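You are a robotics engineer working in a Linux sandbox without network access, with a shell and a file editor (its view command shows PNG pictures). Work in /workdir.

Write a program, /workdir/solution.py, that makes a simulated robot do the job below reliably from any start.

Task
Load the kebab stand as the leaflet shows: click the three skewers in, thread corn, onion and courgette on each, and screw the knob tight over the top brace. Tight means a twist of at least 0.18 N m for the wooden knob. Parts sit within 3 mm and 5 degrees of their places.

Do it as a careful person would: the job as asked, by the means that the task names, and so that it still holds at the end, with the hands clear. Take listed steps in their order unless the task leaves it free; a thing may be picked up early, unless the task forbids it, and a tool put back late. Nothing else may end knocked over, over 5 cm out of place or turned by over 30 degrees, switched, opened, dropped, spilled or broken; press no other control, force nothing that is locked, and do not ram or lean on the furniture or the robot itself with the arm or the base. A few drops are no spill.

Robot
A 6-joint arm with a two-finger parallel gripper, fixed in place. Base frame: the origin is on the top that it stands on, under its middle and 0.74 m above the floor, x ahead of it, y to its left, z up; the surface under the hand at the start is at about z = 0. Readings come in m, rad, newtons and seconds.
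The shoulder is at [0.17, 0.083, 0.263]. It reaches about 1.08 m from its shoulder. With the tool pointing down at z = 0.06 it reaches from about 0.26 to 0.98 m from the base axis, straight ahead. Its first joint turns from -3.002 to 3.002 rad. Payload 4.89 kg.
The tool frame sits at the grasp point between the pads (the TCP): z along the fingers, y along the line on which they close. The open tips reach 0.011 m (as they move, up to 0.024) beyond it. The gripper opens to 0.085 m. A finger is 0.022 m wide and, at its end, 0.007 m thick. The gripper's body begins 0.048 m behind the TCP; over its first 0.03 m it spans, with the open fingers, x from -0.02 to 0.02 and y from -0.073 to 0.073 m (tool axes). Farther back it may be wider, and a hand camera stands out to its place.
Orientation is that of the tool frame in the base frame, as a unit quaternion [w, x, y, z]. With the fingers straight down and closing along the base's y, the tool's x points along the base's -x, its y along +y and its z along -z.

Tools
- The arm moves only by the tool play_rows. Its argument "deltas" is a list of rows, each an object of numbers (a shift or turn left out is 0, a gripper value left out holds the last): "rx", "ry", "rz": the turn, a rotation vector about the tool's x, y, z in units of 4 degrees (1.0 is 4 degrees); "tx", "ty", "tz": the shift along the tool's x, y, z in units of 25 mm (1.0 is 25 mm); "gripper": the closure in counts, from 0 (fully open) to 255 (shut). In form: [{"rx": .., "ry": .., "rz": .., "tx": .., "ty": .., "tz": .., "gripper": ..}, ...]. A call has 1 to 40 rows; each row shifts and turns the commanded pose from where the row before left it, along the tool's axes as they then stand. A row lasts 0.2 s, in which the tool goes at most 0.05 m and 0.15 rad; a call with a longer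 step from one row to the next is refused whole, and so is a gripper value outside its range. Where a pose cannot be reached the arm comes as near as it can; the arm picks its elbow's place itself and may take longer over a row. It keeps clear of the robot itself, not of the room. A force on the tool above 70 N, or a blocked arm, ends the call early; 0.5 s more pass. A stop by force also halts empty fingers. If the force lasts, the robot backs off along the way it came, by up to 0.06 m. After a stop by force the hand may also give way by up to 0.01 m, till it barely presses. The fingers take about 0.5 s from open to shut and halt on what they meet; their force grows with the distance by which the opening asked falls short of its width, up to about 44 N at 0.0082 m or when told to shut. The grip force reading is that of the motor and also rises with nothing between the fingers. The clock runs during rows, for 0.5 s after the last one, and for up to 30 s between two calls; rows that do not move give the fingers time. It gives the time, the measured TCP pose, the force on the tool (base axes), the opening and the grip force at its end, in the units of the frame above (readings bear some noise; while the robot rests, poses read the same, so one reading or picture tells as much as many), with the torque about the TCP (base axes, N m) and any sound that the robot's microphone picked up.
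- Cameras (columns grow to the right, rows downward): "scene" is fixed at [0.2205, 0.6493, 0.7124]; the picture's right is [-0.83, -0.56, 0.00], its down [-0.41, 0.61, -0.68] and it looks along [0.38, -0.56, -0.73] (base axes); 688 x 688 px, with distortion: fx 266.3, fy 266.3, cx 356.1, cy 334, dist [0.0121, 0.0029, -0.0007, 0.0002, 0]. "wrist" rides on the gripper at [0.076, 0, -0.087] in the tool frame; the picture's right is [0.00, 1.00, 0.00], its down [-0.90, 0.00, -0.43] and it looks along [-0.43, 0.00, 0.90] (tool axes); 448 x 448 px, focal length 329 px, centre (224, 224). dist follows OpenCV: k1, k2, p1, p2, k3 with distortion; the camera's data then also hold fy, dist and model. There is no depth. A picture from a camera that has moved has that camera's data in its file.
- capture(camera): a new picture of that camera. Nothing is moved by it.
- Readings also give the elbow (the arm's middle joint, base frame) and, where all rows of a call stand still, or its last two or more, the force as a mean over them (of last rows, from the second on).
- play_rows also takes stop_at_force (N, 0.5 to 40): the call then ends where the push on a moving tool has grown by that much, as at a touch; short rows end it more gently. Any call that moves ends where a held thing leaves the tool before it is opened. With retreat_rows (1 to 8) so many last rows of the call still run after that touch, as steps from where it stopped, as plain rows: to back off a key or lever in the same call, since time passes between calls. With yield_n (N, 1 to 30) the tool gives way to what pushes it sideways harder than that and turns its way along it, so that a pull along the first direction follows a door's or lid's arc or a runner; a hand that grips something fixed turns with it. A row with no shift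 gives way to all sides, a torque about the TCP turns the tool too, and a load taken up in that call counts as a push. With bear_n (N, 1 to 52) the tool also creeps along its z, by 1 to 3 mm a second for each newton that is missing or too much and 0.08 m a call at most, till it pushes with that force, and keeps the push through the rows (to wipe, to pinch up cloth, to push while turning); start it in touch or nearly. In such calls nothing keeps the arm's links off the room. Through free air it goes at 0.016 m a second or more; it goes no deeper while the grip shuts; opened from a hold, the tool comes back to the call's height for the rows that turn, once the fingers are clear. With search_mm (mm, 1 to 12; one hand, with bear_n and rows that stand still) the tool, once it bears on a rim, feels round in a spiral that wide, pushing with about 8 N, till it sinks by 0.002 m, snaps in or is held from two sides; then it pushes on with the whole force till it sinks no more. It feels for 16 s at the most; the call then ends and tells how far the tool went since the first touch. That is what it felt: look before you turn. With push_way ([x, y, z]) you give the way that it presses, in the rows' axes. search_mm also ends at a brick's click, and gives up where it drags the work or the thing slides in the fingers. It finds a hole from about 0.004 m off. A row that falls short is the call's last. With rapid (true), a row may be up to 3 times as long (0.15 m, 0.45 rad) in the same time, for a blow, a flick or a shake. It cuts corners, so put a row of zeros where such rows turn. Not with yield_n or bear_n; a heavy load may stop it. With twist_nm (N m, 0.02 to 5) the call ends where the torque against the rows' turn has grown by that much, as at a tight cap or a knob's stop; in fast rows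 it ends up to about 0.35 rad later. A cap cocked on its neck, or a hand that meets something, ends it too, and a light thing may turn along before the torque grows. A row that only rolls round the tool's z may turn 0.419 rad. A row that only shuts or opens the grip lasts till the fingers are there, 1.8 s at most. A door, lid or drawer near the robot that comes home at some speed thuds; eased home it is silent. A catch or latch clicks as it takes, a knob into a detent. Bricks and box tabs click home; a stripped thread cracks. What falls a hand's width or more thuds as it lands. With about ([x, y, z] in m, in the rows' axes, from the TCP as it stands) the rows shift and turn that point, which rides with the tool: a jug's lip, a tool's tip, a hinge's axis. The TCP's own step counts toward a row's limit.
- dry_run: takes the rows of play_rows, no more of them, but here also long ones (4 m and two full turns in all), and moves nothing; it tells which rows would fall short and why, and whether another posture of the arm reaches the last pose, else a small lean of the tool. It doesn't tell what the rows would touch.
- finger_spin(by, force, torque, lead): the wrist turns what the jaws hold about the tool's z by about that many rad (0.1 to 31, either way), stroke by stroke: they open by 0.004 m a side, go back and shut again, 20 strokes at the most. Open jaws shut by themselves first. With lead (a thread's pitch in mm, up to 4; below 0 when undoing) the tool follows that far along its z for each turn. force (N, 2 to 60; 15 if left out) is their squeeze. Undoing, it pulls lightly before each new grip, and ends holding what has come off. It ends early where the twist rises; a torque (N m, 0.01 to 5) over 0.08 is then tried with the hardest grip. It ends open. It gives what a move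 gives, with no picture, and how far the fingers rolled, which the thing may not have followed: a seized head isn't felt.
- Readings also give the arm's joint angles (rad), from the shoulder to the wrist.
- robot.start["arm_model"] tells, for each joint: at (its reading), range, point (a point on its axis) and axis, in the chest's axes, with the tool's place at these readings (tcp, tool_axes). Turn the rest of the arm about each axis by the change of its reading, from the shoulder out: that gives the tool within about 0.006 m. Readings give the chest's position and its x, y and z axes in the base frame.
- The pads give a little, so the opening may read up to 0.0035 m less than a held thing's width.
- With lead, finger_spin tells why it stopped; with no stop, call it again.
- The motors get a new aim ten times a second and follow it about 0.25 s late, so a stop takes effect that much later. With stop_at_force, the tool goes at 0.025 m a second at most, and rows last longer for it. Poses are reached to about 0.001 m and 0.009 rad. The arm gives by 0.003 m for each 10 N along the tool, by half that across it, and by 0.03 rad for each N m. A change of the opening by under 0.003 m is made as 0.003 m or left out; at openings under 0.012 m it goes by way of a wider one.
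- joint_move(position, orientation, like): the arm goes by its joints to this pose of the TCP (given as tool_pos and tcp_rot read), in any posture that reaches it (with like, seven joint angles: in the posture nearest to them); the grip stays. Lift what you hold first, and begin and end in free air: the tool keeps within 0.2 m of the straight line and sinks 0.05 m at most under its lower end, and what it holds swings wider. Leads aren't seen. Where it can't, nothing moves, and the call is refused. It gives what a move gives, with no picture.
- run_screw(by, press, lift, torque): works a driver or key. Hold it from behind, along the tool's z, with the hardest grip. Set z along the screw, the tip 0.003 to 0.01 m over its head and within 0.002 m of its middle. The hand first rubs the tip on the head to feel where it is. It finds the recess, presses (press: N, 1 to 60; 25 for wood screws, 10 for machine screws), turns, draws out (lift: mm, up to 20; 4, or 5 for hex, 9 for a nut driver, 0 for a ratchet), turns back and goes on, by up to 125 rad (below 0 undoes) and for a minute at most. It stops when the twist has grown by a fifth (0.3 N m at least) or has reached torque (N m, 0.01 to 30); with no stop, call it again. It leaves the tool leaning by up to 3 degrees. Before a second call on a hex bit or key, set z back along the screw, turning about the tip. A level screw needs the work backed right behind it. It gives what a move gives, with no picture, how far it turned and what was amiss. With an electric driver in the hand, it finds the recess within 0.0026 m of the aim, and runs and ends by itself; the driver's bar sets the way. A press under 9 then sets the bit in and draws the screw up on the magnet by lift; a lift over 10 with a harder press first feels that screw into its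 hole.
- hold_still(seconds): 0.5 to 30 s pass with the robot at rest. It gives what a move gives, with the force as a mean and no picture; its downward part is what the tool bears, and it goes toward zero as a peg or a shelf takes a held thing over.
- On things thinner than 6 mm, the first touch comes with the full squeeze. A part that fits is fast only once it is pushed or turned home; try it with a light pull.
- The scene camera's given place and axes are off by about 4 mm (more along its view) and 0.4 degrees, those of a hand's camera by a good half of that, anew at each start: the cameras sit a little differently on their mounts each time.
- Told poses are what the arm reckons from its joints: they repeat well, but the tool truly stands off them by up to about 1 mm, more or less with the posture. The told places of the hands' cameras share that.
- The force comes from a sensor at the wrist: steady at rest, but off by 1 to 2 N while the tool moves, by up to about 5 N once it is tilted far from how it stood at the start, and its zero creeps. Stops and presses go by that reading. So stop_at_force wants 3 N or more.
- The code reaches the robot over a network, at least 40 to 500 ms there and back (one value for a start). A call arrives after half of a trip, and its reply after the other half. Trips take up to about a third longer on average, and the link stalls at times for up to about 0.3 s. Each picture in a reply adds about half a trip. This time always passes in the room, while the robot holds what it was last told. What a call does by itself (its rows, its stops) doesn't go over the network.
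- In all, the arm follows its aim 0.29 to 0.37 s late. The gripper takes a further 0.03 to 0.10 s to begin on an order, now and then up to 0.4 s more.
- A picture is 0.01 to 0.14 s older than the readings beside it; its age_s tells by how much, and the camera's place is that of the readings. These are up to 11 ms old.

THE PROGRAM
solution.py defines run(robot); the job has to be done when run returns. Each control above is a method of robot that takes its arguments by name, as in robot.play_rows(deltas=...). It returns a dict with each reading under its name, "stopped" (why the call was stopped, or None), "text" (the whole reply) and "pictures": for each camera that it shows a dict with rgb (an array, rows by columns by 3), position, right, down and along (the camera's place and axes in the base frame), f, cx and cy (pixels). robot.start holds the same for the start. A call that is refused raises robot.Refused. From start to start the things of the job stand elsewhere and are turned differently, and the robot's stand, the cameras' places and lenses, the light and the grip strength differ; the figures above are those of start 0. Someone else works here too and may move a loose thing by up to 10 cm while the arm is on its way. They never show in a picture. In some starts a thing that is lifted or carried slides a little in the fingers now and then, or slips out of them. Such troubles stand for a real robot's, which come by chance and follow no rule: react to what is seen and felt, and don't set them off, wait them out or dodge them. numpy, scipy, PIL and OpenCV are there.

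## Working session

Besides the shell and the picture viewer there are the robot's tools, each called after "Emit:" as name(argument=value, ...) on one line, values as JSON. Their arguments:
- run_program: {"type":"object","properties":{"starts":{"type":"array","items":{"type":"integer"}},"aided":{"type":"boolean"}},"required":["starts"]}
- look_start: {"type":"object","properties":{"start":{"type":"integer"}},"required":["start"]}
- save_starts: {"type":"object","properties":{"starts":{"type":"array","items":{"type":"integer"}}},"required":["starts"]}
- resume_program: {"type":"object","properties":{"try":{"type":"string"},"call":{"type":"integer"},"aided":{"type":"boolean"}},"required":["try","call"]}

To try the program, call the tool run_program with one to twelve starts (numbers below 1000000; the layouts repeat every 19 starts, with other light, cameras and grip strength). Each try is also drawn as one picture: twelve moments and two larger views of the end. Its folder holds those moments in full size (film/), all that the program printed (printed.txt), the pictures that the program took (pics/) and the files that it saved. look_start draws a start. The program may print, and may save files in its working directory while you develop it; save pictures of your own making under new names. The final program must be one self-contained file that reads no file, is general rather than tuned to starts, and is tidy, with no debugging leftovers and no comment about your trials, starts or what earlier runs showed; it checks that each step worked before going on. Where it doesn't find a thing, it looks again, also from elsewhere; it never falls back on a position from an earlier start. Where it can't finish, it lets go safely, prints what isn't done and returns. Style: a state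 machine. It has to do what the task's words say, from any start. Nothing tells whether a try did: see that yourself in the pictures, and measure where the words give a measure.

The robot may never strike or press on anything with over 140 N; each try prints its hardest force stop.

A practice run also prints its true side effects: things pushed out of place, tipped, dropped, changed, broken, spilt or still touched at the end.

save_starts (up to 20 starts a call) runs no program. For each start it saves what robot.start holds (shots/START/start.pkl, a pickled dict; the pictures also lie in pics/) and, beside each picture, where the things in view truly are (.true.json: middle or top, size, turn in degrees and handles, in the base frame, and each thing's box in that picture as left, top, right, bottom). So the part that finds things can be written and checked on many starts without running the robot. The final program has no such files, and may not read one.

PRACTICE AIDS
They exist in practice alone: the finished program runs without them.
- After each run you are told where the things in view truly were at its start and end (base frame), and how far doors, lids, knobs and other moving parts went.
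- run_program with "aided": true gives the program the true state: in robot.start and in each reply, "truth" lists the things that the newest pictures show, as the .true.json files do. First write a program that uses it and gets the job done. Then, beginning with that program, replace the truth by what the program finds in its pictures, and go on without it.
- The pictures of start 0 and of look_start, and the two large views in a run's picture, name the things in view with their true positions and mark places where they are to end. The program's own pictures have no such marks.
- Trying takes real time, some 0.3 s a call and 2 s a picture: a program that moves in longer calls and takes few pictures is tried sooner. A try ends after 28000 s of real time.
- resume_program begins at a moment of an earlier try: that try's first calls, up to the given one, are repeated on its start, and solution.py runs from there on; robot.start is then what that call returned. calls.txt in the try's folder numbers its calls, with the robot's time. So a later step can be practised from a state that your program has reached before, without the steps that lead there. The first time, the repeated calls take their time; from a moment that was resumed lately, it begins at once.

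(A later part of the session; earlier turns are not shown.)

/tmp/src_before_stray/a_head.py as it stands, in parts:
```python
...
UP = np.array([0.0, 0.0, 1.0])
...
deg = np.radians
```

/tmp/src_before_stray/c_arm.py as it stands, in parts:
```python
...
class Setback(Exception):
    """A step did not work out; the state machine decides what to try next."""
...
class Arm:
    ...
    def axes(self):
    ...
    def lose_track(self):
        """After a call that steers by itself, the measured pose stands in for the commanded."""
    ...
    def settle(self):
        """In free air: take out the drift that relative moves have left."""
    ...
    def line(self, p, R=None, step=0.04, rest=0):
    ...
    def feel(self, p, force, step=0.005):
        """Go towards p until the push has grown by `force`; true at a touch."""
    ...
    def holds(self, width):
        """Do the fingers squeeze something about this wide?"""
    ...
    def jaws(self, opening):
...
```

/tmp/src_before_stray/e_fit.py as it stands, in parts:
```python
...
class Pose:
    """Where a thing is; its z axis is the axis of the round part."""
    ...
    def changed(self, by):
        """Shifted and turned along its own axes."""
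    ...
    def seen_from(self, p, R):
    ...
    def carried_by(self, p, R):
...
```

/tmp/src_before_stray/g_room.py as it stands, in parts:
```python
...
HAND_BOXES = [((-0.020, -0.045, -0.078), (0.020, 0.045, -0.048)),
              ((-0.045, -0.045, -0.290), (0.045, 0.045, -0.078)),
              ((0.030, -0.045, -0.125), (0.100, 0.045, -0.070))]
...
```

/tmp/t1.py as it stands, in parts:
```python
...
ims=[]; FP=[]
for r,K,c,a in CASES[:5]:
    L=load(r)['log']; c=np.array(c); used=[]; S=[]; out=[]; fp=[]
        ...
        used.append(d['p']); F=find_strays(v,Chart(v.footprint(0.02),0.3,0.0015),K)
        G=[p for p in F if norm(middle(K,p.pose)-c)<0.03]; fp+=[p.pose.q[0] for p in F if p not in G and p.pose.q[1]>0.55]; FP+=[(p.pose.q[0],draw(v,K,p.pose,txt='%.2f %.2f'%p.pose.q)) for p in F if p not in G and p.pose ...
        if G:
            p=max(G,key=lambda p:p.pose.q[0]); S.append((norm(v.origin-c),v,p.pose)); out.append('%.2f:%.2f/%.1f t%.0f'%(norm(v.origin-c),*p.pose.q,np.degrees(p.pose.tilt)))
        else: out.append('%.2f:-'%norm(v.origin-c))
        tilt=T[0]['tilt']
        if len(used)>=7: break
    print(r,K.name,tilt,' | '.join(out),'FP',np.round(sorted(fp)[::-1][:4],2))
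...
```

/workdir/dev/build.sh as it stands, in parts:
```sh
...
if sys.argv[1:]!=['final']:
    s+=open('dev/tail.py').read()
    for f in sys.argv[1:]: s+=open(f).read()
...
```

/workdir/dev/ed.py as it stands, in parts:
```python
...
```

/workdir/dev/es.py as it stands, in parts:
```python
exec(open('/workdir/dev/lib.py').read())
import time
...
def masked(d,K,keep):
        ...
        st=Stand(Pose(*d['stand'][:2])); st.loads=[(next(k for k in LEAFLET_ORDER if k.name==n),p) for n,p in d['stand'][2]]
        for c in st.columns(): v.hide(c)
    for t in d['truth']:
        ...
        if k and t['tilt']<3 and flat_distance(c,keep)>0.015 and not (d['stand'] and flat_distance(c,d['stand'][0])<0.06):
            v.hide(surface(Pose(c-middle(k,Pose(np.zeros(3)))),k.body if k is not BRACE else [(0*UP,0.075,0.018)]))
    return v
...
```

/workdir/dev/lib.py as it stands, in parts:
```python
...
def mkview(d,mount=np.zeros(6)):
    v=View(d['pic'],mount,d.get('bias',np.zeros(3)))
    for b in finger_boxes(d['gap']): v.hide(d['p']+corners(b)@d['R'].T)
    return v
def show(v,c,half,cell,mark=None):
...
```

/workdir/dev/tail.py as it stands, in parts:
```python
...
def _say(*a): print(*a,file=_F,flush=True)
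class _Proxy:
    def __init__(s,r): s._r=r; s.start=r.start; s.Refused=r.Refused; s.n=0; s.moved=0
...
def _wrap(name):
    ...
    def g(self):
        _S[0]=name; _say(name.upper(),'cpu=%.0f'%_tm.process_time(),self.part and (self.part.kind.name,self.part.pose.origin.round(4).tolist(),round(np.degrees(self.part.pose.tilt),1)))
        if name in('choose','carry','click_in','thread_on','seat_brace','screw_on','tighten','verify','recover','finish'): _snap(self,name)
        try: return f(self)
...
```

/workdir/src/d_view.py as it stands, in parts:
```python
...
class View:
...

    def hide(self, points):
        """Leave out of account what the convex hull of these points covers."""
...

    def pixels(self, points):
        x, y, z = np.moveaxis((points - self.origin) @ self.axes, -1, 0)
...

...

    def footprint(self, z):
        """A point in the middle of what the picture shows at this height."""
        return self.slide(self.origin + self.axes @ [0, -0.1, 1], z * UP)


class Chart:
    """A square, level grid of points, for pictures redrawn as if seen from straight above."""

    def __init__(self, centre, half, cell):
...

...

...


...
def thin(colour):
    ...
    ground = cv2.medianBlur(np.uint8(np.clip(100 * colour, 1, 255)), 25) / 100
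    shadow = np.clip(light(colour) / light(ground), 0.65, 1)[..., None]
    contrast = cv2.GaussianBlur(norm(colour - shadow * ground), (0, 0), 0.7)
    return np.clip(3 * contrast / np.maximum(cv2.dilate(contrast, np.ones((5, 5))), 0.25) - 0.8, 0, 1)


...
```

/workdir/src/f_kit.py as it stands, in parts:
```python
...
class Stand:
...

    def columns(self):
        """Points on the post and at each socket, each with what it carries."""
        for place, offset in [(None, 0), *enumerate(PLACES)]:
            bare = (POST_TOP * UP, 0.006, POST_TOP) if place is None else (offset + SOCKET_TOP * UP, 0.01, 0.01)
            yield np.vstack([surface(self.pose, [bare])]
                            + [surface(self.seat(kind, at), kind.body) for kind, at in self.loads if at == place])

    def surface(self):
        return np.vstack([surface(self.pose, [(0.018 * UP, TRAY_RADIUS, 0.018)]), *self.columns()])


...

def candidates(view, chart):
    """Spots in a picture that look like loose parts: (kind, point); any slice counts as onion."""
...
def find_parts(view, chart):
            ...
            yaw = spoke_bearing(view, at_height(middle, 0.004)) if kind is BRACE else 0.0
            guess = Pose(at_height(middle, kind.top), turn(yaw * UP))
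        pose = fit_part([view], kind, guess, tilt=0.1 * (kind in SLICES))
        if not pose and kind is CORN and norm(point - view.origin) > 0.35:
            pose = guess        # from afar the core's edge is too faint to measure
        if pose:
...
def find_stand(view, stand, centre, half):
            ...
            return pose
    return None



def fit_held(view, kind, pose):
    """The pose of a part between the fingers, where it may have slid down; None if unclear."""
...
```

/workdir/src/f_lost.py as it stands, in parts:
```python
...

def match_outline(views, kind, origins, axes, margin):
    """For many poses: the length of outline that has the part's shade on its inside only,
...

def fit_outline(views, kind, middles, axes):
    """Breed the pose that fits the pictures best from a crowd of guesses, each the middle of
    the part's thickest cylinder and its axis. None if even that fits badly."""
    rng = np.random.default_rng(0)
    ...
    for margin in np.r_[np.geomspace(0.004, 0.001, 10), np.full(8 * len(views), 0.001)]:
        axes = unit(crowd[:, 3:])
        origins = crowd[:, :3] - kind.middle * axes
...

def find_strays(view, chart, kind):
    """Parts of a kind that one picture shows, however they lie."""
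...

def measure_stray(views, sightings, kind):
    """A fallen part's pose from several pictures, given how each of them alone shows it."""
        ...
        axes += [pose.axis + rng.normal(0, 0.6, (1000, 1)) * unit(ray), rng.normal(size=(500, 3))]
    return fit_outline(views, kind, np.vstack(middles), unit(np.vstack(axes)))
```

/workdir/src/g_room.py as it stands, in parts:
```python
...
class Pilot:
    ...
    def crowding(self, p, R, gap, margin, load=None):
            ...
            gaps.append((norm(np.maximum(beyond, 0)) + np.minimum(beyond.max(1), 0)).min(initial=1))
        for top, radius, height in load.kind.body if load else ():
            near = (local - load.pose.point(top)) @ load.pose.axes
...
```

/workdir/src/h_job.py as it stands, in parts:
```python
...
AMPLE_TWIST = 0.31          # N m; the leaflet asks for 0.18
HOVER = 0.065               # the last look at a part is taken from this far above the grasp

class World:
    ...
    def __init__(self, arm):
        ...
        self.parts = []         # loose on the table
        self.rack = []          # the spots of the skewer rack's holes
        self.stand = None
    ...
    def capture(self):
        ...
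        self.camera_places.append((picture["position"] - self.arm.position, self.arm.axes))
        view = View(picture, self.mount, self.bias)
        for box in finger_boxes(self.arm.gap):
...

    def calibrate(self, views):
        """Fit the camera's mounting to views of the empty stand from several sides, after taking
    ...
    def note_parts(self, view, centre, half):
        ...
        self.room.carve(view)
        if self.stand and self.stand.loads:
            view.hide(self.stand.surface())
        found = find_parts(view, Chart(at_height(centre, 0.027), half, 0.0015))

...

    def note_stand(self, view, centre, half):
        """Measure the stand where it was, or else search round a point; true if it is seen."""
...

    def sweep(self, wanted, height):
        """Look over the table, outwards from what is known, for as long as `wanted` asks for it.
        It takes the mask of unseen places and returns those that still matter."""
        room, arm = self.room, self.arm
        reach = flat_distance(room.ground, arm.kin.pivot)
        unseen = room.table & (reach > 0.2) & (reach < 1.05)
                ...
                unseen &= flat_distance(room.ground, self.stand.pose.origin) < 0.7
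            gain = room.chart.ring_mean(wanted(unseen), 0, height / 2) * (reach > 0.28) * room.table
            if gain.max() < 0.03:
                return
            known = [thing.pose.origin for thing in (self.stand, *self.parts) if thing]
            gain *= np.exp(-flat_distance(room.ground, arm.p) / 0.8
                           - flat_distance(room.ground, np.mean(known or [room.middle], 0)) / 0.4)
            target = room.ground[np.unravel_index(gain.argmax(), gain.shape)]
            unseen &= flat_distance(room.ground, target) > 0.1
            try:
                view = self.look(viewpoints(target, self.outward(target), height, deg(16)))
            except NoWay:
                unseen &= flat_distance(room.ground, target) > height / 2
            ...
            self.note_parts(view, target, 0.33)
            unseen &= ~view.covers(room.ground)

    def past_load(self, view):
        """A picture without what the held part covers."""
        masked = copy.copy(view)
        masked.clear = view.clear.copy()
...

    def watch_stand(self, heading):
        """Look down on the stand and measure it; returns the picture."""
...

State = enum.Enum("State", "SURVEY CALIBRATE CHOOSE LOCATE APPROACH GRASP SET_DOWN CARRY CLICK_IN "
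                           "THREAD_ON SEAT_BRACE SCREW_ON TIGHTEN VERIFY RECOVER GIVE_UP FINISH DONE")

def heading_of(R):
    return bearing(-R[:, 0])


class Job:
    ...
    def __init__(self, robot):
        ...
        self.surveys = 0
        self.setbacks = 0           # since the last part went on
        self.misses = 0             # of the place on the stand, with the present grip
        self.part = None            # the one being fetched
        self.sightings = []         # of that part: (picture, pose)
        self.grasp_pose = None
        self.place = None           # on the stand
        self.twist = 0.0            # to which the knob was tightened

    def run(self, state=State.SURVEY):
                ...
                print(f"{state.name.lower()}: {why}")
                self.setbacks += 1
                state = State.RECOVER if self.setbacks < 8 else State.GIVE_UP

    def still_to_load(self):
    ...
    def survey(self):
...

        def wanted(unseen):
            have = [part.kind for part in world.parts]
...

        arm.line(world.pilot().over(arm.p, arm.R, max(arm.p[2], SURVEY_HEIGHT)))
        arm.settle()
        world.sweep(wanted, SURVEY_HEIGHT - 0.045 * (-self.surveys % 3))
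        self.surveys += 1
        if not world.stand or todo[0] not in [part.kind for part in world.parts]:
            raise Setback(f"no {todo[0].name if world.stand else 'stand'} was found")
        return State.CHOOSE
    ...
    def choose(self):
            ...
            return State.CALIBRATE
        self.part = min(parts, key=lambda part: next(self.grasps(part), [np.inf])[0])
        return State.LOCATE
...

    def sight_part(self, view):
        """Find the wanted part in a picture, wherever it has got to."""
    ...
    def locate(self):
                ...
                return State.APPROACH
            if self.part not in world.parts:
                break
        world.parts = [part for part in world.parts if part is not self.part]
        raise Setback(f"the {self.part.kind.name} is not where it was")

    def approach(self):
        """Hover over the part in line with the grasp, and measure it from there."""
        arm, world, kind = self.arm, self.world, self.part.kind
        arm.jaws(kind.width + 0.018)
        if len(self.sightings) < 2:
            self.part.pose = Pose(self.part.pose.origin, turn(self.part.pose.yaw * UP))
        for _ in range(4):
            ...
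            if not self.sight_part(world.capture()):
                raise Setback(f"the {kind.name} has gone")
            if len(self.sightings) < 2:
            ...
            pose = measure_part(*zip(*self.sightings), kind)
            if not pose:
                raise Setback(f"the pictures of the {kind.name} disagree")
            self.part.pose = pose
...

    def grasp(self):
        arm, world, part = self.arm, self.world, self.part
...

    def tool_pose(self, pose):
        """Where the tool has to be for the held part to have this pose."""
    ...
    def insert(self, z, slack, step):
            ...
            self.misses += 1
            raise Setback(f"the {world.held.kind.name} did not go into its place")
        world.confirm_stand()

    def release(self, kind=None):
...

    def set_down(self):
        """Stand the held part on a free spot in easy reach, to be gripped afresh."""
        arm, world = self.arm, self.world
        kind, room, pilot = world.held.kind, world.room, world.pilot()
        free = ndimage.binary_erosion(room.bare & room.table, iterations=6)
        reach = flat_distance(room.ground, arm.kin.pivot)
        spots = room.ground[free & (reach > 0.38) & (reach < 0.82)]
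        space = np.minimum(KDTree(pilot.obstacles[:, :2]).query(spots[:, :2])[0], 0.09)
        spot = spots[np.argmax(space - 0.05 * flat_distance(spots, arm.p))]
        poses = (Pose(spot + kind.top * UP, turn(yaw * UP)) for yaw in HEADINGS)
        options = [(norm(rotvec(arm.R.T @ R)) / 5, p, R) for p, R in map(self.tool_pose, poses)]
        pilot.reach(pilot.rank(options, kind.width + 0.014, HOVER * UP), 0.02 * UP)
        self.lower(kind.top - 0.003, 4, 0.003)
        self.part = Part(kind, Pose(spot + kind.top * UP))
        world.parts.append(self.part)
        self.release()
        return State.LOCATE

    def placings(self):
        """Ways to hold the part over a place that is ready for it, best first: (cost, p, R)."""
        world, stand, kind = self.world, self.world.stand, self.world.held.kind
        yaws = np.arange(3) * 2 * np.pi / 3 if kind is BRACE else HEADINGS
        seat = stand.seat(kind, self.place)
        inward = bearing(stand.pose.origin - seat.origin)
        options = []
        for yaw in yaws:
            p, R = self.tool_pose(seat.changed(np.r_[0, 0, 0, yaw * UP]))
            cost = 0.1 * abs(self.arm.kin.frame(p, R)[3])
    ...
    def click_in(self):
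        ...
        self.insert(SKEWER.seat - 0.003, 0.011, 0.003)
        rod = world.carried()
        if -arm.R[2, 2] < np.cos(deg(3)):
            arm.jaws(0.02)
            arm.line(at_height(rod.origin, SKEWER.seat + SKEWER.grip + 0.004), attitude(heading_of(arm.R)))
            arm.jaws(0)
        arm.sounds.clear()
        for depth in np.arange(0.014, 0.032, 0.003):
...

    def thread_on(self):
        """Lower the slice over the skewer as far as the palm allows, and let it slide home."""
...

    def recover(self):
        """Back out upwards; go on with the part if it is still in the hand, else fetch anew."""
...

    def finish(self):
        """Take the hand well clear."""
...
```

View /workdir/dev/v.png

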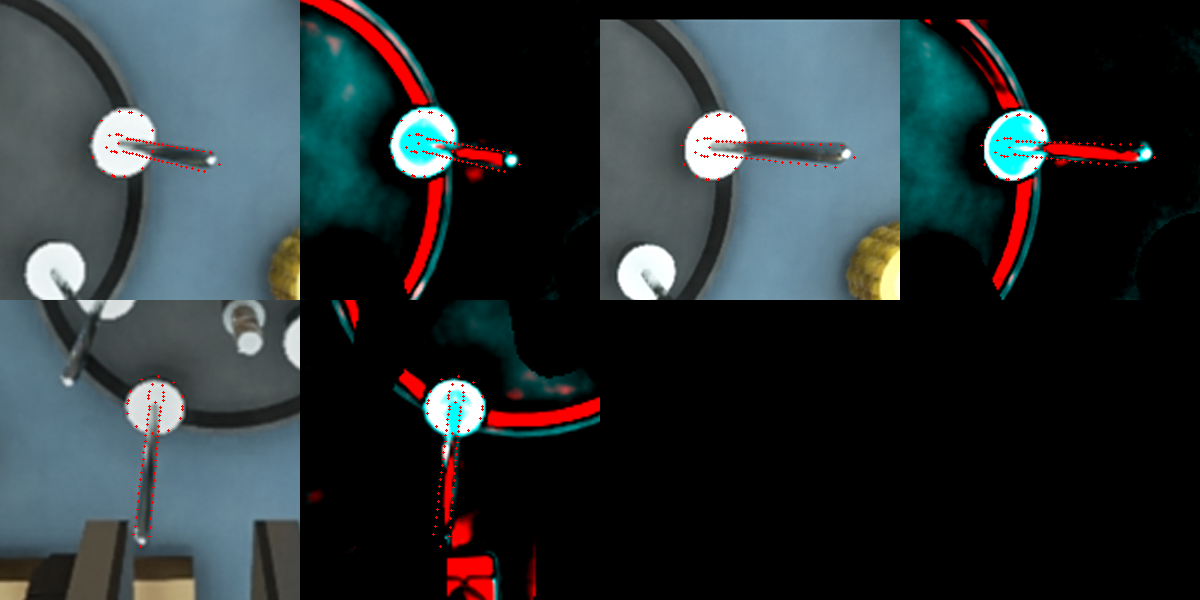

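```bash
cd /workdir; python3 - <<'E'
import sys; sys.path.insert(0,'/workdir/dev')
from ed import *
f='src/d_view.py'
cut(f,"    shadow = np.clip(light(colour) / light(ground)","    return np.clip(3 * contrast",'''    ratio = np.log((colour + 0.1) / (ground + 0.1))
    shadow = np.clip(light(ratio), -0.35, 0)
    contrast = np.hypot(light(ratio) - shadow, 1.5 * norm(ratio - light(ratio)[..., None]))
    contrast = cv2.GaussianBlur(contrast, (0, 0), 0.7)
''')
sub(f,"np.ones((5, 5))), 0.25) - 0.8","np.ones((5, 5))), 0.22) - 0.8")
f='src/f_lost.py'
cut(f,"def match_outline","def fit_outline",'''def match_outline(views, kind, middles, axes, margin):
    """For each of a part's cylinders and for many poses: the length of outline that has the
    right shade on its inside only, and the length that is in sight."""
    matched, seen = np.zeros((2, len(kind.body), len(axes)))
    for view, (k, shade) in itertools.product(views, enumerate(kind.shades)):
        points, normals = outline(view, middles - kind.middle * axes, axes, kind.body[k])
        contrast = (view.share(shade, points - min(margin, 0.7 * kind.body[k][1]) * unit(normals))
                    - 1.5 * view.share(shade, points + margin * unit(normals)))
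        if k:
            rays, ahead = points - view.origin, (middles - view.origin)[:, None]
            share = np.vecdot(ahead, axes[:, None]) / np.vecdot(rays, axes[:, None])
            contrast[(share < 1) & (norm(share[..., None] * rays - ahead) < kind.body[0][1])] = np.nan
        matched[k] += np.nansum(contrast * norm(normals), 1)
        seen[k] += (np.isfinite(contrast) * norm(normals)).sum(1)
    return matched, seen


''')
cut(f,"        axes = unit(crowd[:, 3:])","def find_strays",'''        middles, axes = crowd[:, :3], unit(crowd[:, 3:])
        matched, seen = match_outline(views, kind, middles, axes, margin)
        floor = lowest_point(kind, middles - kind.middle * axes, axes)
        cost = (0.2 * seen - matched).sum(0) + 0.3 * abs(floor) + 20 * np.maximum(-0.001 - floor, 0)
        best = np.hstack([middles, lever * axes])[np.argsort(cost)[:30]]
        a, b, c = best[rng.integers(30, size=(3, 170))]
        crowd = np.vstack([best, a + rng.uniform(0, 0.9, (170, 1)) * (b - c)
                           + rng.normal(0, margin / 4, a.shape)])
    middle, axis = best[:1, :3], unit(best[:1, 3:])
    matched, seen = match_outline(views, kind, middle, axis, 0.002)
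    pose = Pose(middle[0] - kind.middle * axis[0], swing(axis[0]))
    pose.q = matched.sum() / max(seen.sum(), 1e-6), seen[0, 0] / len(views) / (2 * np.pi * kind.body[0][1]), matched[0, 0] / max(seen[0, 0], 1e-6), matched.sum() / len(views)
    return pose


''')
s=open('/tmp/t1.py').read()
s=s.replace("'%.2f:%.2f/%.1f t%.0f'","'%.2f:%.2f/%.1f/%.1f/%.2f t%.0f'").replace("p.pose.q[1]>0.55","p.pose.q[1]>0.55 and p.pose.q[2]>0.15").replace("'%.2f %.2f'%p.pose.q","'%.2f %.1f %.1f %.2f'%p.pose.q").replace("CASES[:5]","CASES").replace("len(used)>=7","len(used)>=5")
open('/tmp/t1.py','w').write(s)
E
python3 /tmp/t1.py
```

```text
027_start31 skewer 100 0.26:0.68/0.2/0.0/0.16 t96 | 0.27:0.64/0.8/0.4/0.20 t83 | 0.40:0.76/1.0/0.2/0.22 t103 | 0.53:0.59/1.0/0.2/0.18 t90 | 0.44:0.73/0.9/0.2/0.22 t92 FP [0.4  0.39 0.38 0.31]
     multi [0.8  0.51 0.2  0.19] [-0.9  0.   0.8] 101.3
027_start33 skewer 0 0.23:0.66/1.0/0.9/0.14 t12 | 0.32:0.48/1.0/0.8/0.07 t32 | 0.36:- | 0.41:0.53/0.9/0.8/0.05 t35 | 0.40:0.33/1.0/0.4/0.04 t21 FP [0.55 0.49 0.35 0.31]
     multi [0.55 1.04 0.84 0.09] [-0.4 -1.   5.9] 0.8
027_start36 skewer 107 0.41:0.63/0.9/0.2/0.20 t101 | 0.51:0.53/0.7/0.1/0.14 t97 | 0.51:0.67/0.8/0.1/0.19 t60 | 0.48:0.51/0.9/0.1/0.15 t90 | 0.55:0.49/0.9/0.1/0.15 t97 FP [0.33 0.31 0.3  0.26]
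     multi [0.64 0.88 0.19 0.16] [0.4 0.6 1.2] 107.7
025_start11 skewer 95 0.42:0.75/0.9/0.4/0.21 t98 | 0.32:0.67/0.9/0.4/0.16 t96 | 0.28:0.59/0.9/0.2/0.15 t72 | 0.43:0.72/0.9/0.4/0.19 t90 | 0.33:0.36/0.9/0.0/0.08 t73 FP [0.32 0.29 0.28 0.23]
     multi [0.53 0.88 0.28 0.13] [-0.7 -0.5  1.8] 94.8
025_start7 skewer 107 0.43:0.52/0.9/0.4/0.18 t65 | 0.34:0.56/0.9/0.4/0.17 t79 | 0.24:0.63/0.9/0.4/0.21 t95 | 0.42:0.66/0.9/0.4/0.22 t93 | 0.34:0.59/0.9/0.3/0.20 t92 FP [0.22 0.21 0.17 0.16]
     multi [0.68 0.95 0.17 0.2 ] [ 0.8 -0.   0.1] 107.6
025_start13 corn wheel 90 0.39:0.98/1.1/1.0/0.15 t87 | 0.31:0.76/1.1/0.8/0.11 t85 | 0.41:0.83/1.1/0.8/0.12 t103 | 0.33:0.93/1.1/0.9/0.14 t87 | 0.45:0.93/1.1/0.9/0.14 t88 FP []
     multi [0.76 1.09 0.76 0.11] [ 0.3 -1.1  1.2] 87.3
025_start13 onion slice 27 0.40:0.97/1.1/1.0/0.15 t35 | 0.31:1.00/1.1/1.0/0.15 t26 | 0.52:0.91/0.9/0.9/0.11 t33 | 0.45:0.97/1.1/1.0/0.15 t29 | 0.55:0.67/1.1/0.7/0.10 t45 FP []
     multi [0.83 1.11 0.83 0.12] [-1.9 -1.5 11.3] 31.4
025_start7 onion slice 90 0.44:0.83/1.1/0.8/0.12 t156 | 0.35:0.98/1.0/1.0/0.13 t90 FP []
     multi [0.88 1.03 0.88 0.12] [-1.5  0.6  2.3] 88.4
027_start30 knob 90 0.39:0.72/1.1/0.7/0.12 t51 | 0.27:0.83/1.1/0.9/0.13 t96 | 0.36:0.76/1.1/0.8/0.12 t88 | 0.43:0.64/1.1/0.7/0.10 t78 | 0.47:0.65/1.1/0.6/0.11 t56 FP [0.31 0.31 0.29 0.25]
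     multi [0.7  1.07 0.77 0.11] [-0.2  0.3  1.6] 87.9
024_start5 knob 90 0.30:0.73/1.1/0.9/0.12 t96 | 0.43:0.62/1.1/0.7/0.10 t66 | 0.43:0.63/1.1/0.7/0.09 t66 | 0.58:0.68/1.1/0.8/0.11 t99 | 0.18:0.63/1.1/0.8/0.10 t93 FP [0.51 0.27 0.19 0.18]
     multi [0.59 1.08 0.7  0.1 ] [-2.3  1.   2. ] 96.1
025_start13 knob 180 0.45:0.80/1.1/0.7/0.14 t174 | 0.55:0.64/1.1/0.6/0.11 t176 | 0.51:0.75/1.1/0.7/0.13 t172 FP [0.31 0.3  0.29 0.26]
     multi [0.68 1.12 0.66 0.12] [-4.   1.1  7.5] 172.2
027_start37 courgette slice 0 0.38:0.77/1.1/0.8/0.11 t175 | 0.28:0.94/1.0/0.9/0.13 t13 | 0.19:0.72/1.1/0.7/0.11 t172 FP [0.29 0.19]
     multi [0.79 1.11 0.79 0.11] [ 1.1 -0.2  2.8] 173.8
```

View /workdir/dev/v.png

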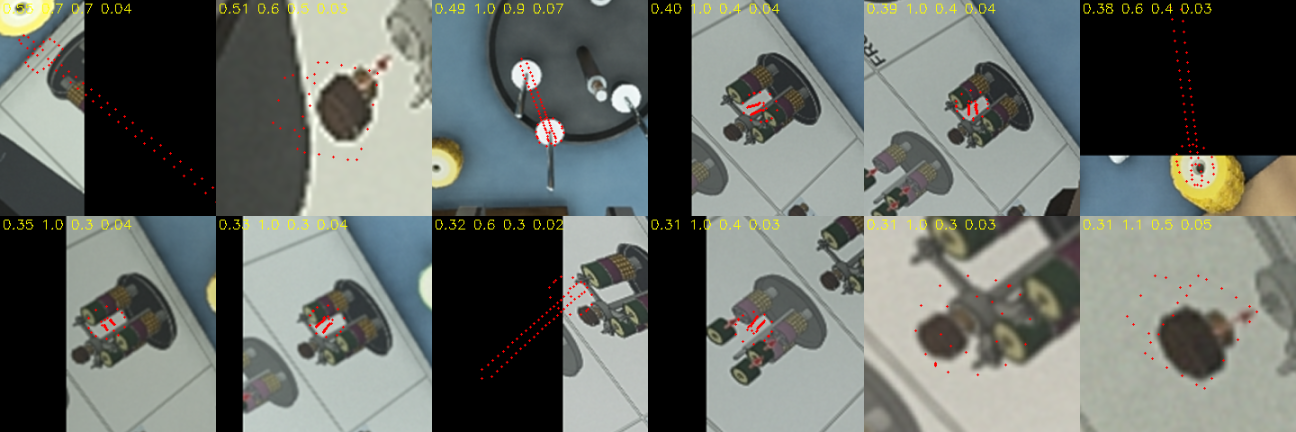

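```bash
cd /workdir; python3 - <<'E'
import sys; sys.path.insert(0,'/workdir/dev')
from ed import *
f='src/f_lost.py'
cut(f,"    pose = Pose(middle[0] - kind.middle","def measure_stray",'''    _say("outline", kind.name, middle[0].round(4), axis[0].round(2), np.round([matched.sum() / max(seen.sum(), 1e-6), seen[0, 0] / len(views) / (2 * np.pi * kind.body[0][1]), matched[0, 0] / max(seen[0, 0], 1e-6), matched.sum() / len(views)], 2)) if matched.sum() > 0.04 else 0
    sound = (matched.sum() > max(0.06 * len(views), 0.4 * seen.sum())
             and seen[0, 0] > 3 * kind.body[0][1] * len(views) and matched[0, 0] > 0)
    return (matched.sum(), Pose(middle[0] - kind.middle * axis[0], swing(axis[0]))) if sound else (0, None)


def find_stray(view, chart, kind):
    """The pose of a part of this kind, however it lies, that one picture shows; or None."""
    rng = np.random.default_rng(0)
    shade = np.nan_to_num(view.share(kind.shades[0], chart.points))
    size = 0.008 if kind is SKEWER else 0.014
    score = chart.ring_mean(shade, 0, size) - 1.5 * chart.ring_mean(shade, 2 * size, 3 * size)
    fits = [(0, None)]
    for point in chart.peaks(score * (view.slant(chart.points) < deg(48)), 0.2, 0.015, 10):
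        axes = unit(rng.normal(size=(6000 if kind is SKEWER else 600, 3)))
        middles = view.slide(point, kind.body[0][1] * UP) + rng.normal(0, 0.002, axes.shape)
        fits.append(fit_outline([view], kind, middles, axes))
    return max(fits, key=lambda fit: fit[0])[1]


''')
sub(f,'''    the part's thickest cylinder and its axis. None if even that fits badly."""''','''    the part's thickest cylinder and its axis. Returns the length of outline that matches
    and the pose, which is None if it fits badly."""''')
sub(f,"unit(np.vstack(axes)))\n","unit(np.vstack(axes)))[1]\n")

f='src/d_view.py'
cut(f,"    def hide(self, points):","    def pixels(",'''    def without(self, clouds):
        """A copy that leaves out of account what the hulls of these clouds of points cover."""
        view = copy.copy(self)
        view.clear = self.clear.copy()
        for points in clouds:
            ahead = points[(points - self.origin) @ self.axes[:, 2] > 0.01]
            if len(ahead):
                hull = cv2.convexHull(np.round(self.pixels(ahead)).astype(np.int32))
                cv2.fillConvexPoly(view.clear, hull, 0.0)
                cv2.polylines(view.clear, [hull], True, 0.0, 9)
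        return view

''')
cut(f,"\n    def footprint(self, z):","\n\nclass Chart","")

f='src/f_kit.py'
cut(f,"    def columns(self):","\n\n# ----",'''    def columns(self):
        """Clouds of points: on the post, and on what each place carries."""
        loads = {place: [surface(self.seat(kind, at), kind.body) for kind, at in self.loads if at == place]
                 for _, place in self.loads}
        return [surface(self.pose, [(POST_TOP * UP, 0.006, POST_TOP)]), *map(np.vstack, loads.values())]

    def surface(self):
        body = [(0.018 * UP, TRAY_RADIUS, 0.018)] + [(at + SOCKET_TOP * UP, 0.01, 0.01) for at in PLACES]
        return np.vstack([surface(self.pose, body), *self.columns()])
''')
sub(f,'''            guess = Pose(at_height(middle, kind.top), turn(yaw * UP))
''','''            guess = Pose(at_height(middle, kind.top), turn(yaw * UP))
        if kind is KNOB and view.slant(point) < deg(30) and shows_brass(view, point):
            continue
''')
sub(f,"def candidates(view, chart):",'''def shows_brass(view, point):
    """From above, the knob's neck shows only when the knob has tipped over."""
    return np.nan_to_num(view.share(YELLOW, rings(point, np.linspace(0.004, 0.022, 10)))).mean() > 0.03


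def candidates(view, chart):''')
sub(f,"    return None\n\n\n\ndef fit_held","    return None\n\n\ndef fit_held")

f='src/g_room.py'
sub(f,'''        for top, radius, height in load.kind.body if load else ():''','''        gaps += [(p + corners(box) @ R.T)[:, 2].min() - BOARD_TOP for box in HAND_BOXES]
        if load:
            gaps.append((p + load.surface() @ R.T)[:, 2].min() - BOARD_TOP)
        for top, radius, height in load.kind.body if load else ():''')

f='src/h_job.py'
sub(f,"        self.rack = [] ","        self.doubted = []       # strays that a close look did not bear out\n        self.rack = [] ")
cut(f,"        view = View(picture, self.mount, self.bias)","    def calibrate(self, views)",'''        return View(picture, self.mount, self.bias).without(
            self.arm.position + corners(box) @ self.arm.axes.T for box in finger_boxes(self.arm.gap))

''')
sub(f,'''        if self.stand and self.stand.loads:
            view.hide(self.stand.surface())
''','''        view = view.without(self.stand.columns() if self.stand else ())
''')
sub(f,'''    def note_stand(self, view, centre, half):''','''    def spot_stray(self, view, centre, half, kind, but=None):
        """Look round a point for a part that has fallen, past all that is known but one thing.
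        Returns the picture with these things left out, and the part's pose or None."""
        known = [part.surface() for part in self.parts + self.doubted if part is not but]
        view = view.without(known + self.stand.columns())
        return view, find_stray(view, Chart(at_height(centre, 0.02), half, 0.0015), kind)

    def note_stand(self, view, centre, half):''')
sub(f,'''    def sweep(self, wanted, height):
        """Look over the table, outwards from what is known, for as long as `wanted` asks for it.
        It takes the mask of unseen places and returns those that still matter."""
        room, arm = self.room, self.arm
''','''    def lacks(self, kinds):
        have = [part.kind for part in self.parts]
        return any(have.count(kind) < kinds.count(kind) for kind in kinds)

    def sweep(self, todo, height, swerve, lost=None):
        """Look over the table, outwards from what is known, until the stand, the parts to do and
        what is round them have been seen. A part of the `lost` kind may lie in any way."""
        room, arm = self.room, self.arm
''')
sub(f,'''            gain = room.chart.ring_mean(wanted(unseen), 0, height / 2) * (reach > 0.28) * room.table
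            if gain.max() < 0.03:
                return
            known = [thing.pose.origin for thing in (self.stand, *self.parts) if thing]
''','''            known = [thing.pose.origin for thing in (self.stand, *self.parts) if thing]
            wanted = unseen
            if self.stand and not self.lacks(todo):
                wanted = unseen & ~room.seen & (flat_distance(room.ground[:, :, None], known).min(-1) < 0.15)
            gain = room.chart.ring_mean(wanted, 0, height / 2) * (reach > 0.28) * room.table
            if gain.max() < 0.03:
                return
''')
sub(f,"viewpoints(target, self.outward(target), height, deg(16))","viewpoints(target, self.outward(target) + swerve, height, deg(16))")
sub(f,'''            unseen &= ~view.covers(room.ground)
''','''            if self.stand and lost and lost.shades and self.lacks([lost] * todo.count(lost)):
                _, pose = self.spot_stray(view, target, 0.3, lost)
                self.parts += [Part(lost, pose, stray=True)] if pose else []
            unseen &= ~view.without(self.stand.columns() if self.stand else ()).covers(room.ground)
''')
cut(f,"        masked = copy.copy(view)","    def watch_stand",'''        return view.without(surface(self.carried(), [cylinder])
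                            for cylinder in (self.held.kind.body if self.held else ()))

''')
cut(f,"        def wanted(unseen):","        self.surveys += 1",'''        arm.line(world.pilot().over(arm.p, arm.R, max(arm.p[2], SURVEY_HEIGHT)))
        arm.settle()
        world.sweep(todo, SURVEY_HEIGHT - 0.045 * (-self.surveys % 3), (0, 0, 1.5, -1.5)[self.surveys % 4],
                    lost=todo[0] if self.surveys else None)
''')
sub(f,'''            raise Setback(f"no {todo[0].name if''','''            world.doubted.clear()
            raise Setback(f"no {todo[0].name if''')
sub(f,'''"SURVEY CALIBRATE CHOOSE LOCATE APPROACH GRASP SET_DOWN CARRY CLICK_IN "
                           "THREAD_ON SEAT_BRACE SCREW_ON TIGHTEN VERIFY RECOVER GIVE_UP FINISH DONE")''','''"SURVEY CALIBRATE CHOOSE LOCATE APPROACH EXAMINE GRASP SET_DOWN CARRY "
                           "CLICK_IN THREAD_ON SEAT_BRACE SCREW_ON TIGHTEN VERIFY RECOVER GIVE_UP "
                           "FINISH DONE")''')
sub(f,'''    return bearing(-R[:, 0])
''','''    return bearing(R[:, 1]) - np.pi / 2


def pinch(kind, pose, heading, lean):
    """The tool pose that grips a part across its axis, leaning so far from that axis."""
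    R = attitude(heading, lean, pose.axis)
    return pose.point((kind.grip - 0.012 + 0.008 * abs(np.sin(lean))) * UP) - 0.012 * R[:, 2], R


def ways_down(kind, lean):
    """How a part gripped with this lean can be put on the table: (cost, the tool's lean).
    Standing is best; a skewer can only lie."""
    ways = [(4, wrap(lean + side)) for side in deg([-90, 90])] + [(0, lean)] * (kind is not SKEWER)
    return [(cost + 15 * abs(goal - np.clip(goal, *LOW_LEANS)), np.clip(goal, *LOW_LEANS))
            for cost, goal in ways]
''')
sub(f,"HOVER = 0.065 ","LOW_LEANS = deg([-62, 30])  # how far the hand can lean close to the table\nHOVER = 0.065 ")
sub(f,"        self.grasp_pose = None\n","        self.grasp_pose = None\n        self.fumbles = []           # grasp poses that failed since the last part went on\n")
cut(f,"        self.part = min(parts, key=lambda part: next(self.grasps","    def sight_part",'''        strays = [part for part in parts if part.stray]
        if strays:
            self.part = strays[-1]
            return State.EXAMINE
        self.part = min(parts, key=lambda part: next(self.grasps(part), [np.inf])[0])
        return State.LOCATE

    def rank_grasps(self, part, options, way_up):
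        def fumbled(p, R):
            return sum(norm(p - q) < 0.02 and np.trace(R.T @ S) > 2.8 for q, S in self.fumbles)

        options = [(cost + 3 * fumbled(p, R), p, R) for cost, p, R in options]
        return self.world.pilot(without=part).rank(options, part.kind.width + 0.018, HOVER * way_up)

    def grasps(self, part):
        """Ways to grip a part that stands, best first: (cost, p, R)."""
        outward = self.world.outward(part.pose.origin)
        options = [(abs(lean) / deg(25) + 0.5 * (lean != 0) + 0.1 * abs(wrap(heading - outward)),
                    *pinch(part.kind, part.pose, heading, lean))
                   for heading, lean in itertools.product(HEADINGS, LEANS)]
        return self.rank_grasps(part, options, part.pose.axis)

    def stray_grasps(self, part):
        """Ways to grip a fallen part; best are those that let the hand bring it upright."""
        kind, options = part.kind, []
        floor = lowest_point(kind, part.pose.origin, part.pose.axis)
        fingers = np.vstack([corners(box) for box in finger_boxes(kind.width)])
        overturned = part.pose.changed(np.r_[-kind.depth * UP, np.pi, 0, 0])
        for pose, heading, lean in itertools.product([part.pose] + [overturned] * (kind in SLICES),
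                                                     HEADINGS, deg(np.arange(-180, 180, 10))):
            p, R = pinch(kind, pose, bearing(pose.axis) + heading, lean)
            slope = np.arccos(np.clip(-R[2, 2], -1, 1))
            if slope < deg(67) and abs(R[2, 1]) < 0.5:
                lift = max(0, floor + 0.002 - (p + fingers @ R.T)[:, 2].min())
                cost = (5 * (abs(lean) > deg(61)) + 1.5 * (lean < deg(-5)) if kind is SKEWER
                        else min(ways_down(kind, lean))[0])
                cost += 0.7 * slope ** 2 + 0.5 * min(lean ** 2, 1) + lift / 0.015 + 3 * abs(R[2, 1])
                options.append((cost, p + lift * UP, R))
        return self.rank_grasps(part, options, UP)

''')
sub(f,'''            if self.part not in world.parts:
                break
        world.parts = [part for part in world.parts if part is not self.part]
        raise Setback(f"the {self.part.kind.name} is not where it was")
''','''            if self.part not in world.parts:
                break
        return self.think_again()

    def think_again(self):
        """The part does not show as expected: it has gone, or else it no longer stands."""
        if self.part in self.world.parts and self.part.kind.shades:
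            return State.EXAMINE
        self.world.parts = [part for part in self.world.parts if part is not self.part]
        raise Setback(f"the {self.part.kind.name} is not where it was")
''')
sub(f,'''                raise Setback(f"the {kind.name} has gone")''','''                return self.think_again()''')
sub(f,'''            if not pose:
                raise Setback(f"the pictures of the {kind.name} disagree")''','''            if not pose or pose.origin[2] > kind.top + 0.02:
                return self.think_again()''')
cut(f,"    def grasp(self):","    def tool_pose",'''    def examine(self):
        """Measure a fallen part from three sides, and bring the hand over it."""
        world, part, kind = self.world, self.part, self.part.kind
        self.arm.jaws(kind.width + 0.018)
        centre, sightings = np.mean(part.surface(), 0), []
        for swerve in deg([0, -115, 115]) + 0.5 * np.sin(self.setbacks):
            view = world.look(viewpoints(centre, world.outward(centre) + swerve, 0.17, deg(17)))
            world.note_stand(view, centre, 0.2)
            view, pose = world.spot_stray(view, centre, 0.11, kind, but=part)
            if pose:
                sightings.append((view, pose))
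                centre = np.mean(surface(pose, kind.body), 0)
        pose = measure_stray(*zip(*sightings), kind) if len(sightings) > 1 else None
        if not pose:
            world.parts.remove(part)
            world.doubted.append(part)
            raise Setback(f"a close look did not show the {kind.name}")
        part.pose, part.stray = pose, True
        _say("stray", _truth_of(part))
        self.grasp_pose = world.pilot().reach(self.stray_grasps(part), HOVER * UP)
        return State.GRASP

    def grasp(self):
        """Feel down to the part, grip it and lift it."""
        arm, world, part = self.arm, self.world, self.part
        kind, way_up = part.kind, UP if part.stray else part.pose.axis
        p, R = self.grasp_pose
        self.fumbles.append((p, R))
        arm.line(p + (0.060 if kind is SKEWER else 0.045) * way_up, R)
        if arm.feel(p, 7):
            if norm(arm.position - p) > 0.01:
                raise Setback(f"the fingers met something on the way to the {kind.name}")
            arm.line(arm.p + 0.003 * way_up)
        arm.jaws(kind.width - (0.006 if kind in SLICES else 0.009))
        if not arm.holds(kind.width):
            raise Setback(f"the fingers closed to {arm.gap:.4f} m on the {kind.name}")
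        self.fumbles.pop()
        pose = part.pose.seen_from(arm.position, arm.axes)
        if kind in SLICES and pose.axis[2] > 0:
            pose = pose.changed(np.r_[-kind.depth * UP, np.pi, 0, 0])
        pose.origin[1] = 0
        world.held = Part(kind, pose, part.stray)
        world.parts.remove(part)
        self.misses = 0
        arm.line(arm.p + 0.04 * way_up, step=0.012)
        if kind is SKEWER:
            return State.CARRY if abs(self.lean()) < deg(65) else State.SET_DOWN
        return State.SET_DOWN if part.stray or kind is KNOB and abs(self.lean()) > deg(3) else State.CARRY

    def lean(self):
        """How far the hand leans from the axis of the part that it holds."""
        axis = self.world.held.pose.axis
        return np.arctan2(-axis[0], -axis[2])

''')
sub(f,'''            raise Setback(f"the {world.held.kind.name} did not go into its place")
        world.confirm_stand()''','''            raise Setback(f"the {world.held.kind.name} did not go into its place")
        if abs(self.lean()) < deg(20):
            world.confirm_stand()''')
cut(f,"    def set_down(self):","    def placings",'''    def set_down(self):
        """Put the held part on a free spot in easy reach, to be gripped afresh."""
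        arm, world, held = self.arm, self.world, self.world.held
        kind, room, pilot = held.kind, world.room, world.pilot()
        free = ndimage.binary_erosion(room.bare & room.table, iterations=6)
        reach = flat_distance(room.ground, arm.kin.pivot)
        spots = room.ground[free & (reach > 0.38) & (reach < 0.82)]
        if not len(spots):
            raise Setback("no free spot is known")
        space = np.minimum(KDTree(pilot.obstacles[:, :2]).query(spots[:, :2])[0], 0.1)
        chance = 0.005 * self.setbacks * np.random.default_rng(self.setbacks).random(len(spots))
        spot = spots[np.argmax(space + chance - 0.05 * flat_distance(spots, arm.p))]
        options = []
        for (cost, lean), heading in itertools.product(ways_down(kind, self.lean()), HEADINGS):
            R = attitude(heading, lean)
            rise = -lowest_point(kind, R @ held.pose.origin, R @ held.pose.axis)
            options.append((cost + norm(rotvec(arm.R.T @ R)) / 5, spot + rise * UP, R))
        p, R = pilot.reach(pilot.rank(options, kind.width + 0.014, HOVER * UP), 0.025 * UP)
        arm.feel(p - 0.006 * UP, 4, 0.003)
        pose = held.pose.carried_by(p, R)
        lying = pose.tilt > deg(30)
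        self.part = Part(kind, pose if lying else Pose(at_height(pose.origin, kind.top)), lying)
        world.parts.append(self.part)
        self.release()
        return State.EXAMINE if lying else State.LOCATE

''')
sub(f,'''        rod = world.carried()
        if -arm.R[2, 2] < np.cos(deg(3)):
            arm.jaws(0.02)
            arm.line(at_height(rod.origin, SKEWER.seat + SKEWER.grip + 0.004), attitude(heading_of(arm.R)))
            arm.jaws(0)
''','''        if abs(self.lean()) > deg(3):
            self.grip_upright()
''')
sub(f,'''    def thread_on(self):''','''    def grip_upright(self):
        """Let the skewer stand in its socket, and take it again from straight above."""
        arm, world = self.arm, self.world
        rod = Pose(at_height(world.stand.seat(SKEWER, self.place).origin, world.carried().origin[2]))
        p, R = pinch(SKEWER, rod, heading_of(arm.R), 0)
        self.release()
        arm.jaws(0.028)
        world.pilot().reach([(0, p, R)], 0.08 * UP)
        arm.feel(p + 0.002 * UP, 7)
        arm.jaws(0)
        if not arm.holds(SKEWER.width):
            raise Setback("the skewer did not stay in its socket")
        world.held = Part(SKEWER, rod.seen_from(arm.position, arm.axes))

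    def thread_on(self):''')
sub(f,"                self.setbacks = 0\n                return State.CHOOSE","                self.setbacks = 0\n                self.fumbles.clear()\n                return State.CHOOSE")
cut(f,"    def recover(self):","    def finish(self):",'''    def back_out(self):
        """Lift the hand clear, opening it unless it holds a part."""
        arm, world = self.arm, self.world
        if world.held and not arm.holds(world.held.kind.width):
            world.held = None
        if not world.held:
            arm.jaws(min(arm.gap + 0.016, 0.085) if arm.gap > 0.01 else 0.03)
        arm.lose_track()
        hang = -(world.held.surface() @ arm.R.T)[:, 2].min() if world.held else 0.025
        arm.line(world.pilot().over(arm.p, arm.R, max(arm.p[2], POST_TOP + 0.02 + hang)), step=0.02)
        arm.settle()

    def recover(self):
        """Go on with the part if it is still in the hand; look for it at once if it fell."""
        held = self.world.held
        self.back_out()
        if not held:
            return State.CHOOSE
        if not self.world.held:
            return State.VERIFY if self.failed in (State.THREAD_ON, State.SEAT_BRACE) else State.SURVEY
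        return State.SET_DOWN if self.misses > 1 or self.failed is State.SET_DOWN else State.CARRY

    def give_up(self):
        """Put down whatever is held, and tell what is left."""
        for _ in range(3):
            try:
                self.back_out()
                if self.world.held:
                    self.set_down()
                break
            except Setback as why:
                print(f"giving up: {why}")
                self.setbacks += 1
        print("Not done:", ", ".join(kind.name for kind in self.still_to_load()) or "moving clear")
        return State.DONE

''')
sub(f,'''                self.setbacks += 1
                state = State.RECOVER if self.setbacks < 8 else State.GIVE_UP''','''                self.setbacks += 1
                self.failed = state
                state = State.RECOVER if self.setbacks < PATIENCE else State.GIVE_UP''')
sub(f,"        self.misses = 0             # of","        self.failed = None          # the state of the last setback\n        self.misses = 0             # of")
sub(f,"LOW_LEANS = ","PATIENCE = 14               # setbacks in a row before giving up\nLOW_LEANS = ")

sub('dev/lib.py','''    for b in finger_boxes(d['gap']): v.hide(d['p']+corners(b)@d['R'].T)
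    return v''','''    return v.without(d['p']+corners(b)@d['R'].T for b in finger_boxes(d['gap']))
def _say(*a): pass
View.footprint=lambda s,z:s.slide(s.origin+s.axes@[0,-0.1,1],z*UP)''')
sub('dev/es.py',"for c in st.columns(): v.hide(c)","v=v.without(st.columns())")
sub('dev/es.py',"v.hide(surface(Pose(c-middle(k,Pose(np.zeros(3)))),k.body if k is not BRACE else [(0*UP,0.075,0.018)]))","v=v.without([surface(Pose(c-middle(k,Pose(np.zeros(3)))),k.body if k is not BRACE else [(0*UP,0.075,0.018)])])")
sub('dev/tail.py',"class _Proxy:",'''def _truth_of(part):
    K=part.kind; nm={'skewer':'steel skewer','knob':'wooden knob'}.get(K.name,K.name); c=part.pose.point([0,0,0.0455 if K is SKEWER else -K.depth/2])
    T=[t for d in _LOG[-3:] for t in d['truth'] or [] if t['name']==nm][::-1]
    if not T: return '%s at %s tilt %.0f'%(nm,c.round(3).tolist(),np.degrees(part.pose.tilt))
    t=min(T,key=lambda t:norm(t['centre']-c)); return '%s at %s d=%s tilt %.0f/%d'%(nm,t['centre'],np.round(1e3*(c-t['centre']),1).tolist(),np.degrees(part.pose.tilt),t['tilt'])
class _Proxy:''')
sub('dev/tail.py',"if name in('choose',","if name in('choose','examine',")
E
grep -n "sightings" src/h_job.py | head -20; dev/build.sh && python3 dev/smoke.py; ls runs/027_start3[0167]/ | grep -E "recover|:" | head -20
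```

```text
197:        self.sightings = []         # of that part: (picture, pose)
304:            self.sightings = []
305:        self.sightings.append((view, self.part.pose))
312:        self.sightings = []
331:        if len(self.sightings) < 2:
338:            if len(self.sightings) < 2:
340:            pose = measure_part(*zip(*self.sightings), kind)
355:        centre, sightings = np.mean(part.surface(), 0), []
361:                sightings.append((view, pose))
363:        pose = measure_stray(*zip(*sightings), kind) if len(sightings) > 1 else None
smoke ok
runs/027_start30/:
snap_409_recover.z
snap_415_recover.z
snap_431_recover.z
snap_447_recover.z
snap_463_recover.z
snap_479_recover.z
snap_495_recover.z
runs/027_start31/:
snap_227_recover.z
snap_330_recover.z
snap_424_recover.z
snap_526_recover.z
snap_53_recover.z
snap_620_recover.z
snap_714_recover.z
snap_818_recover.z
runs/027_start36/:
snap_102_recover.z
snap_196_recover.z
```

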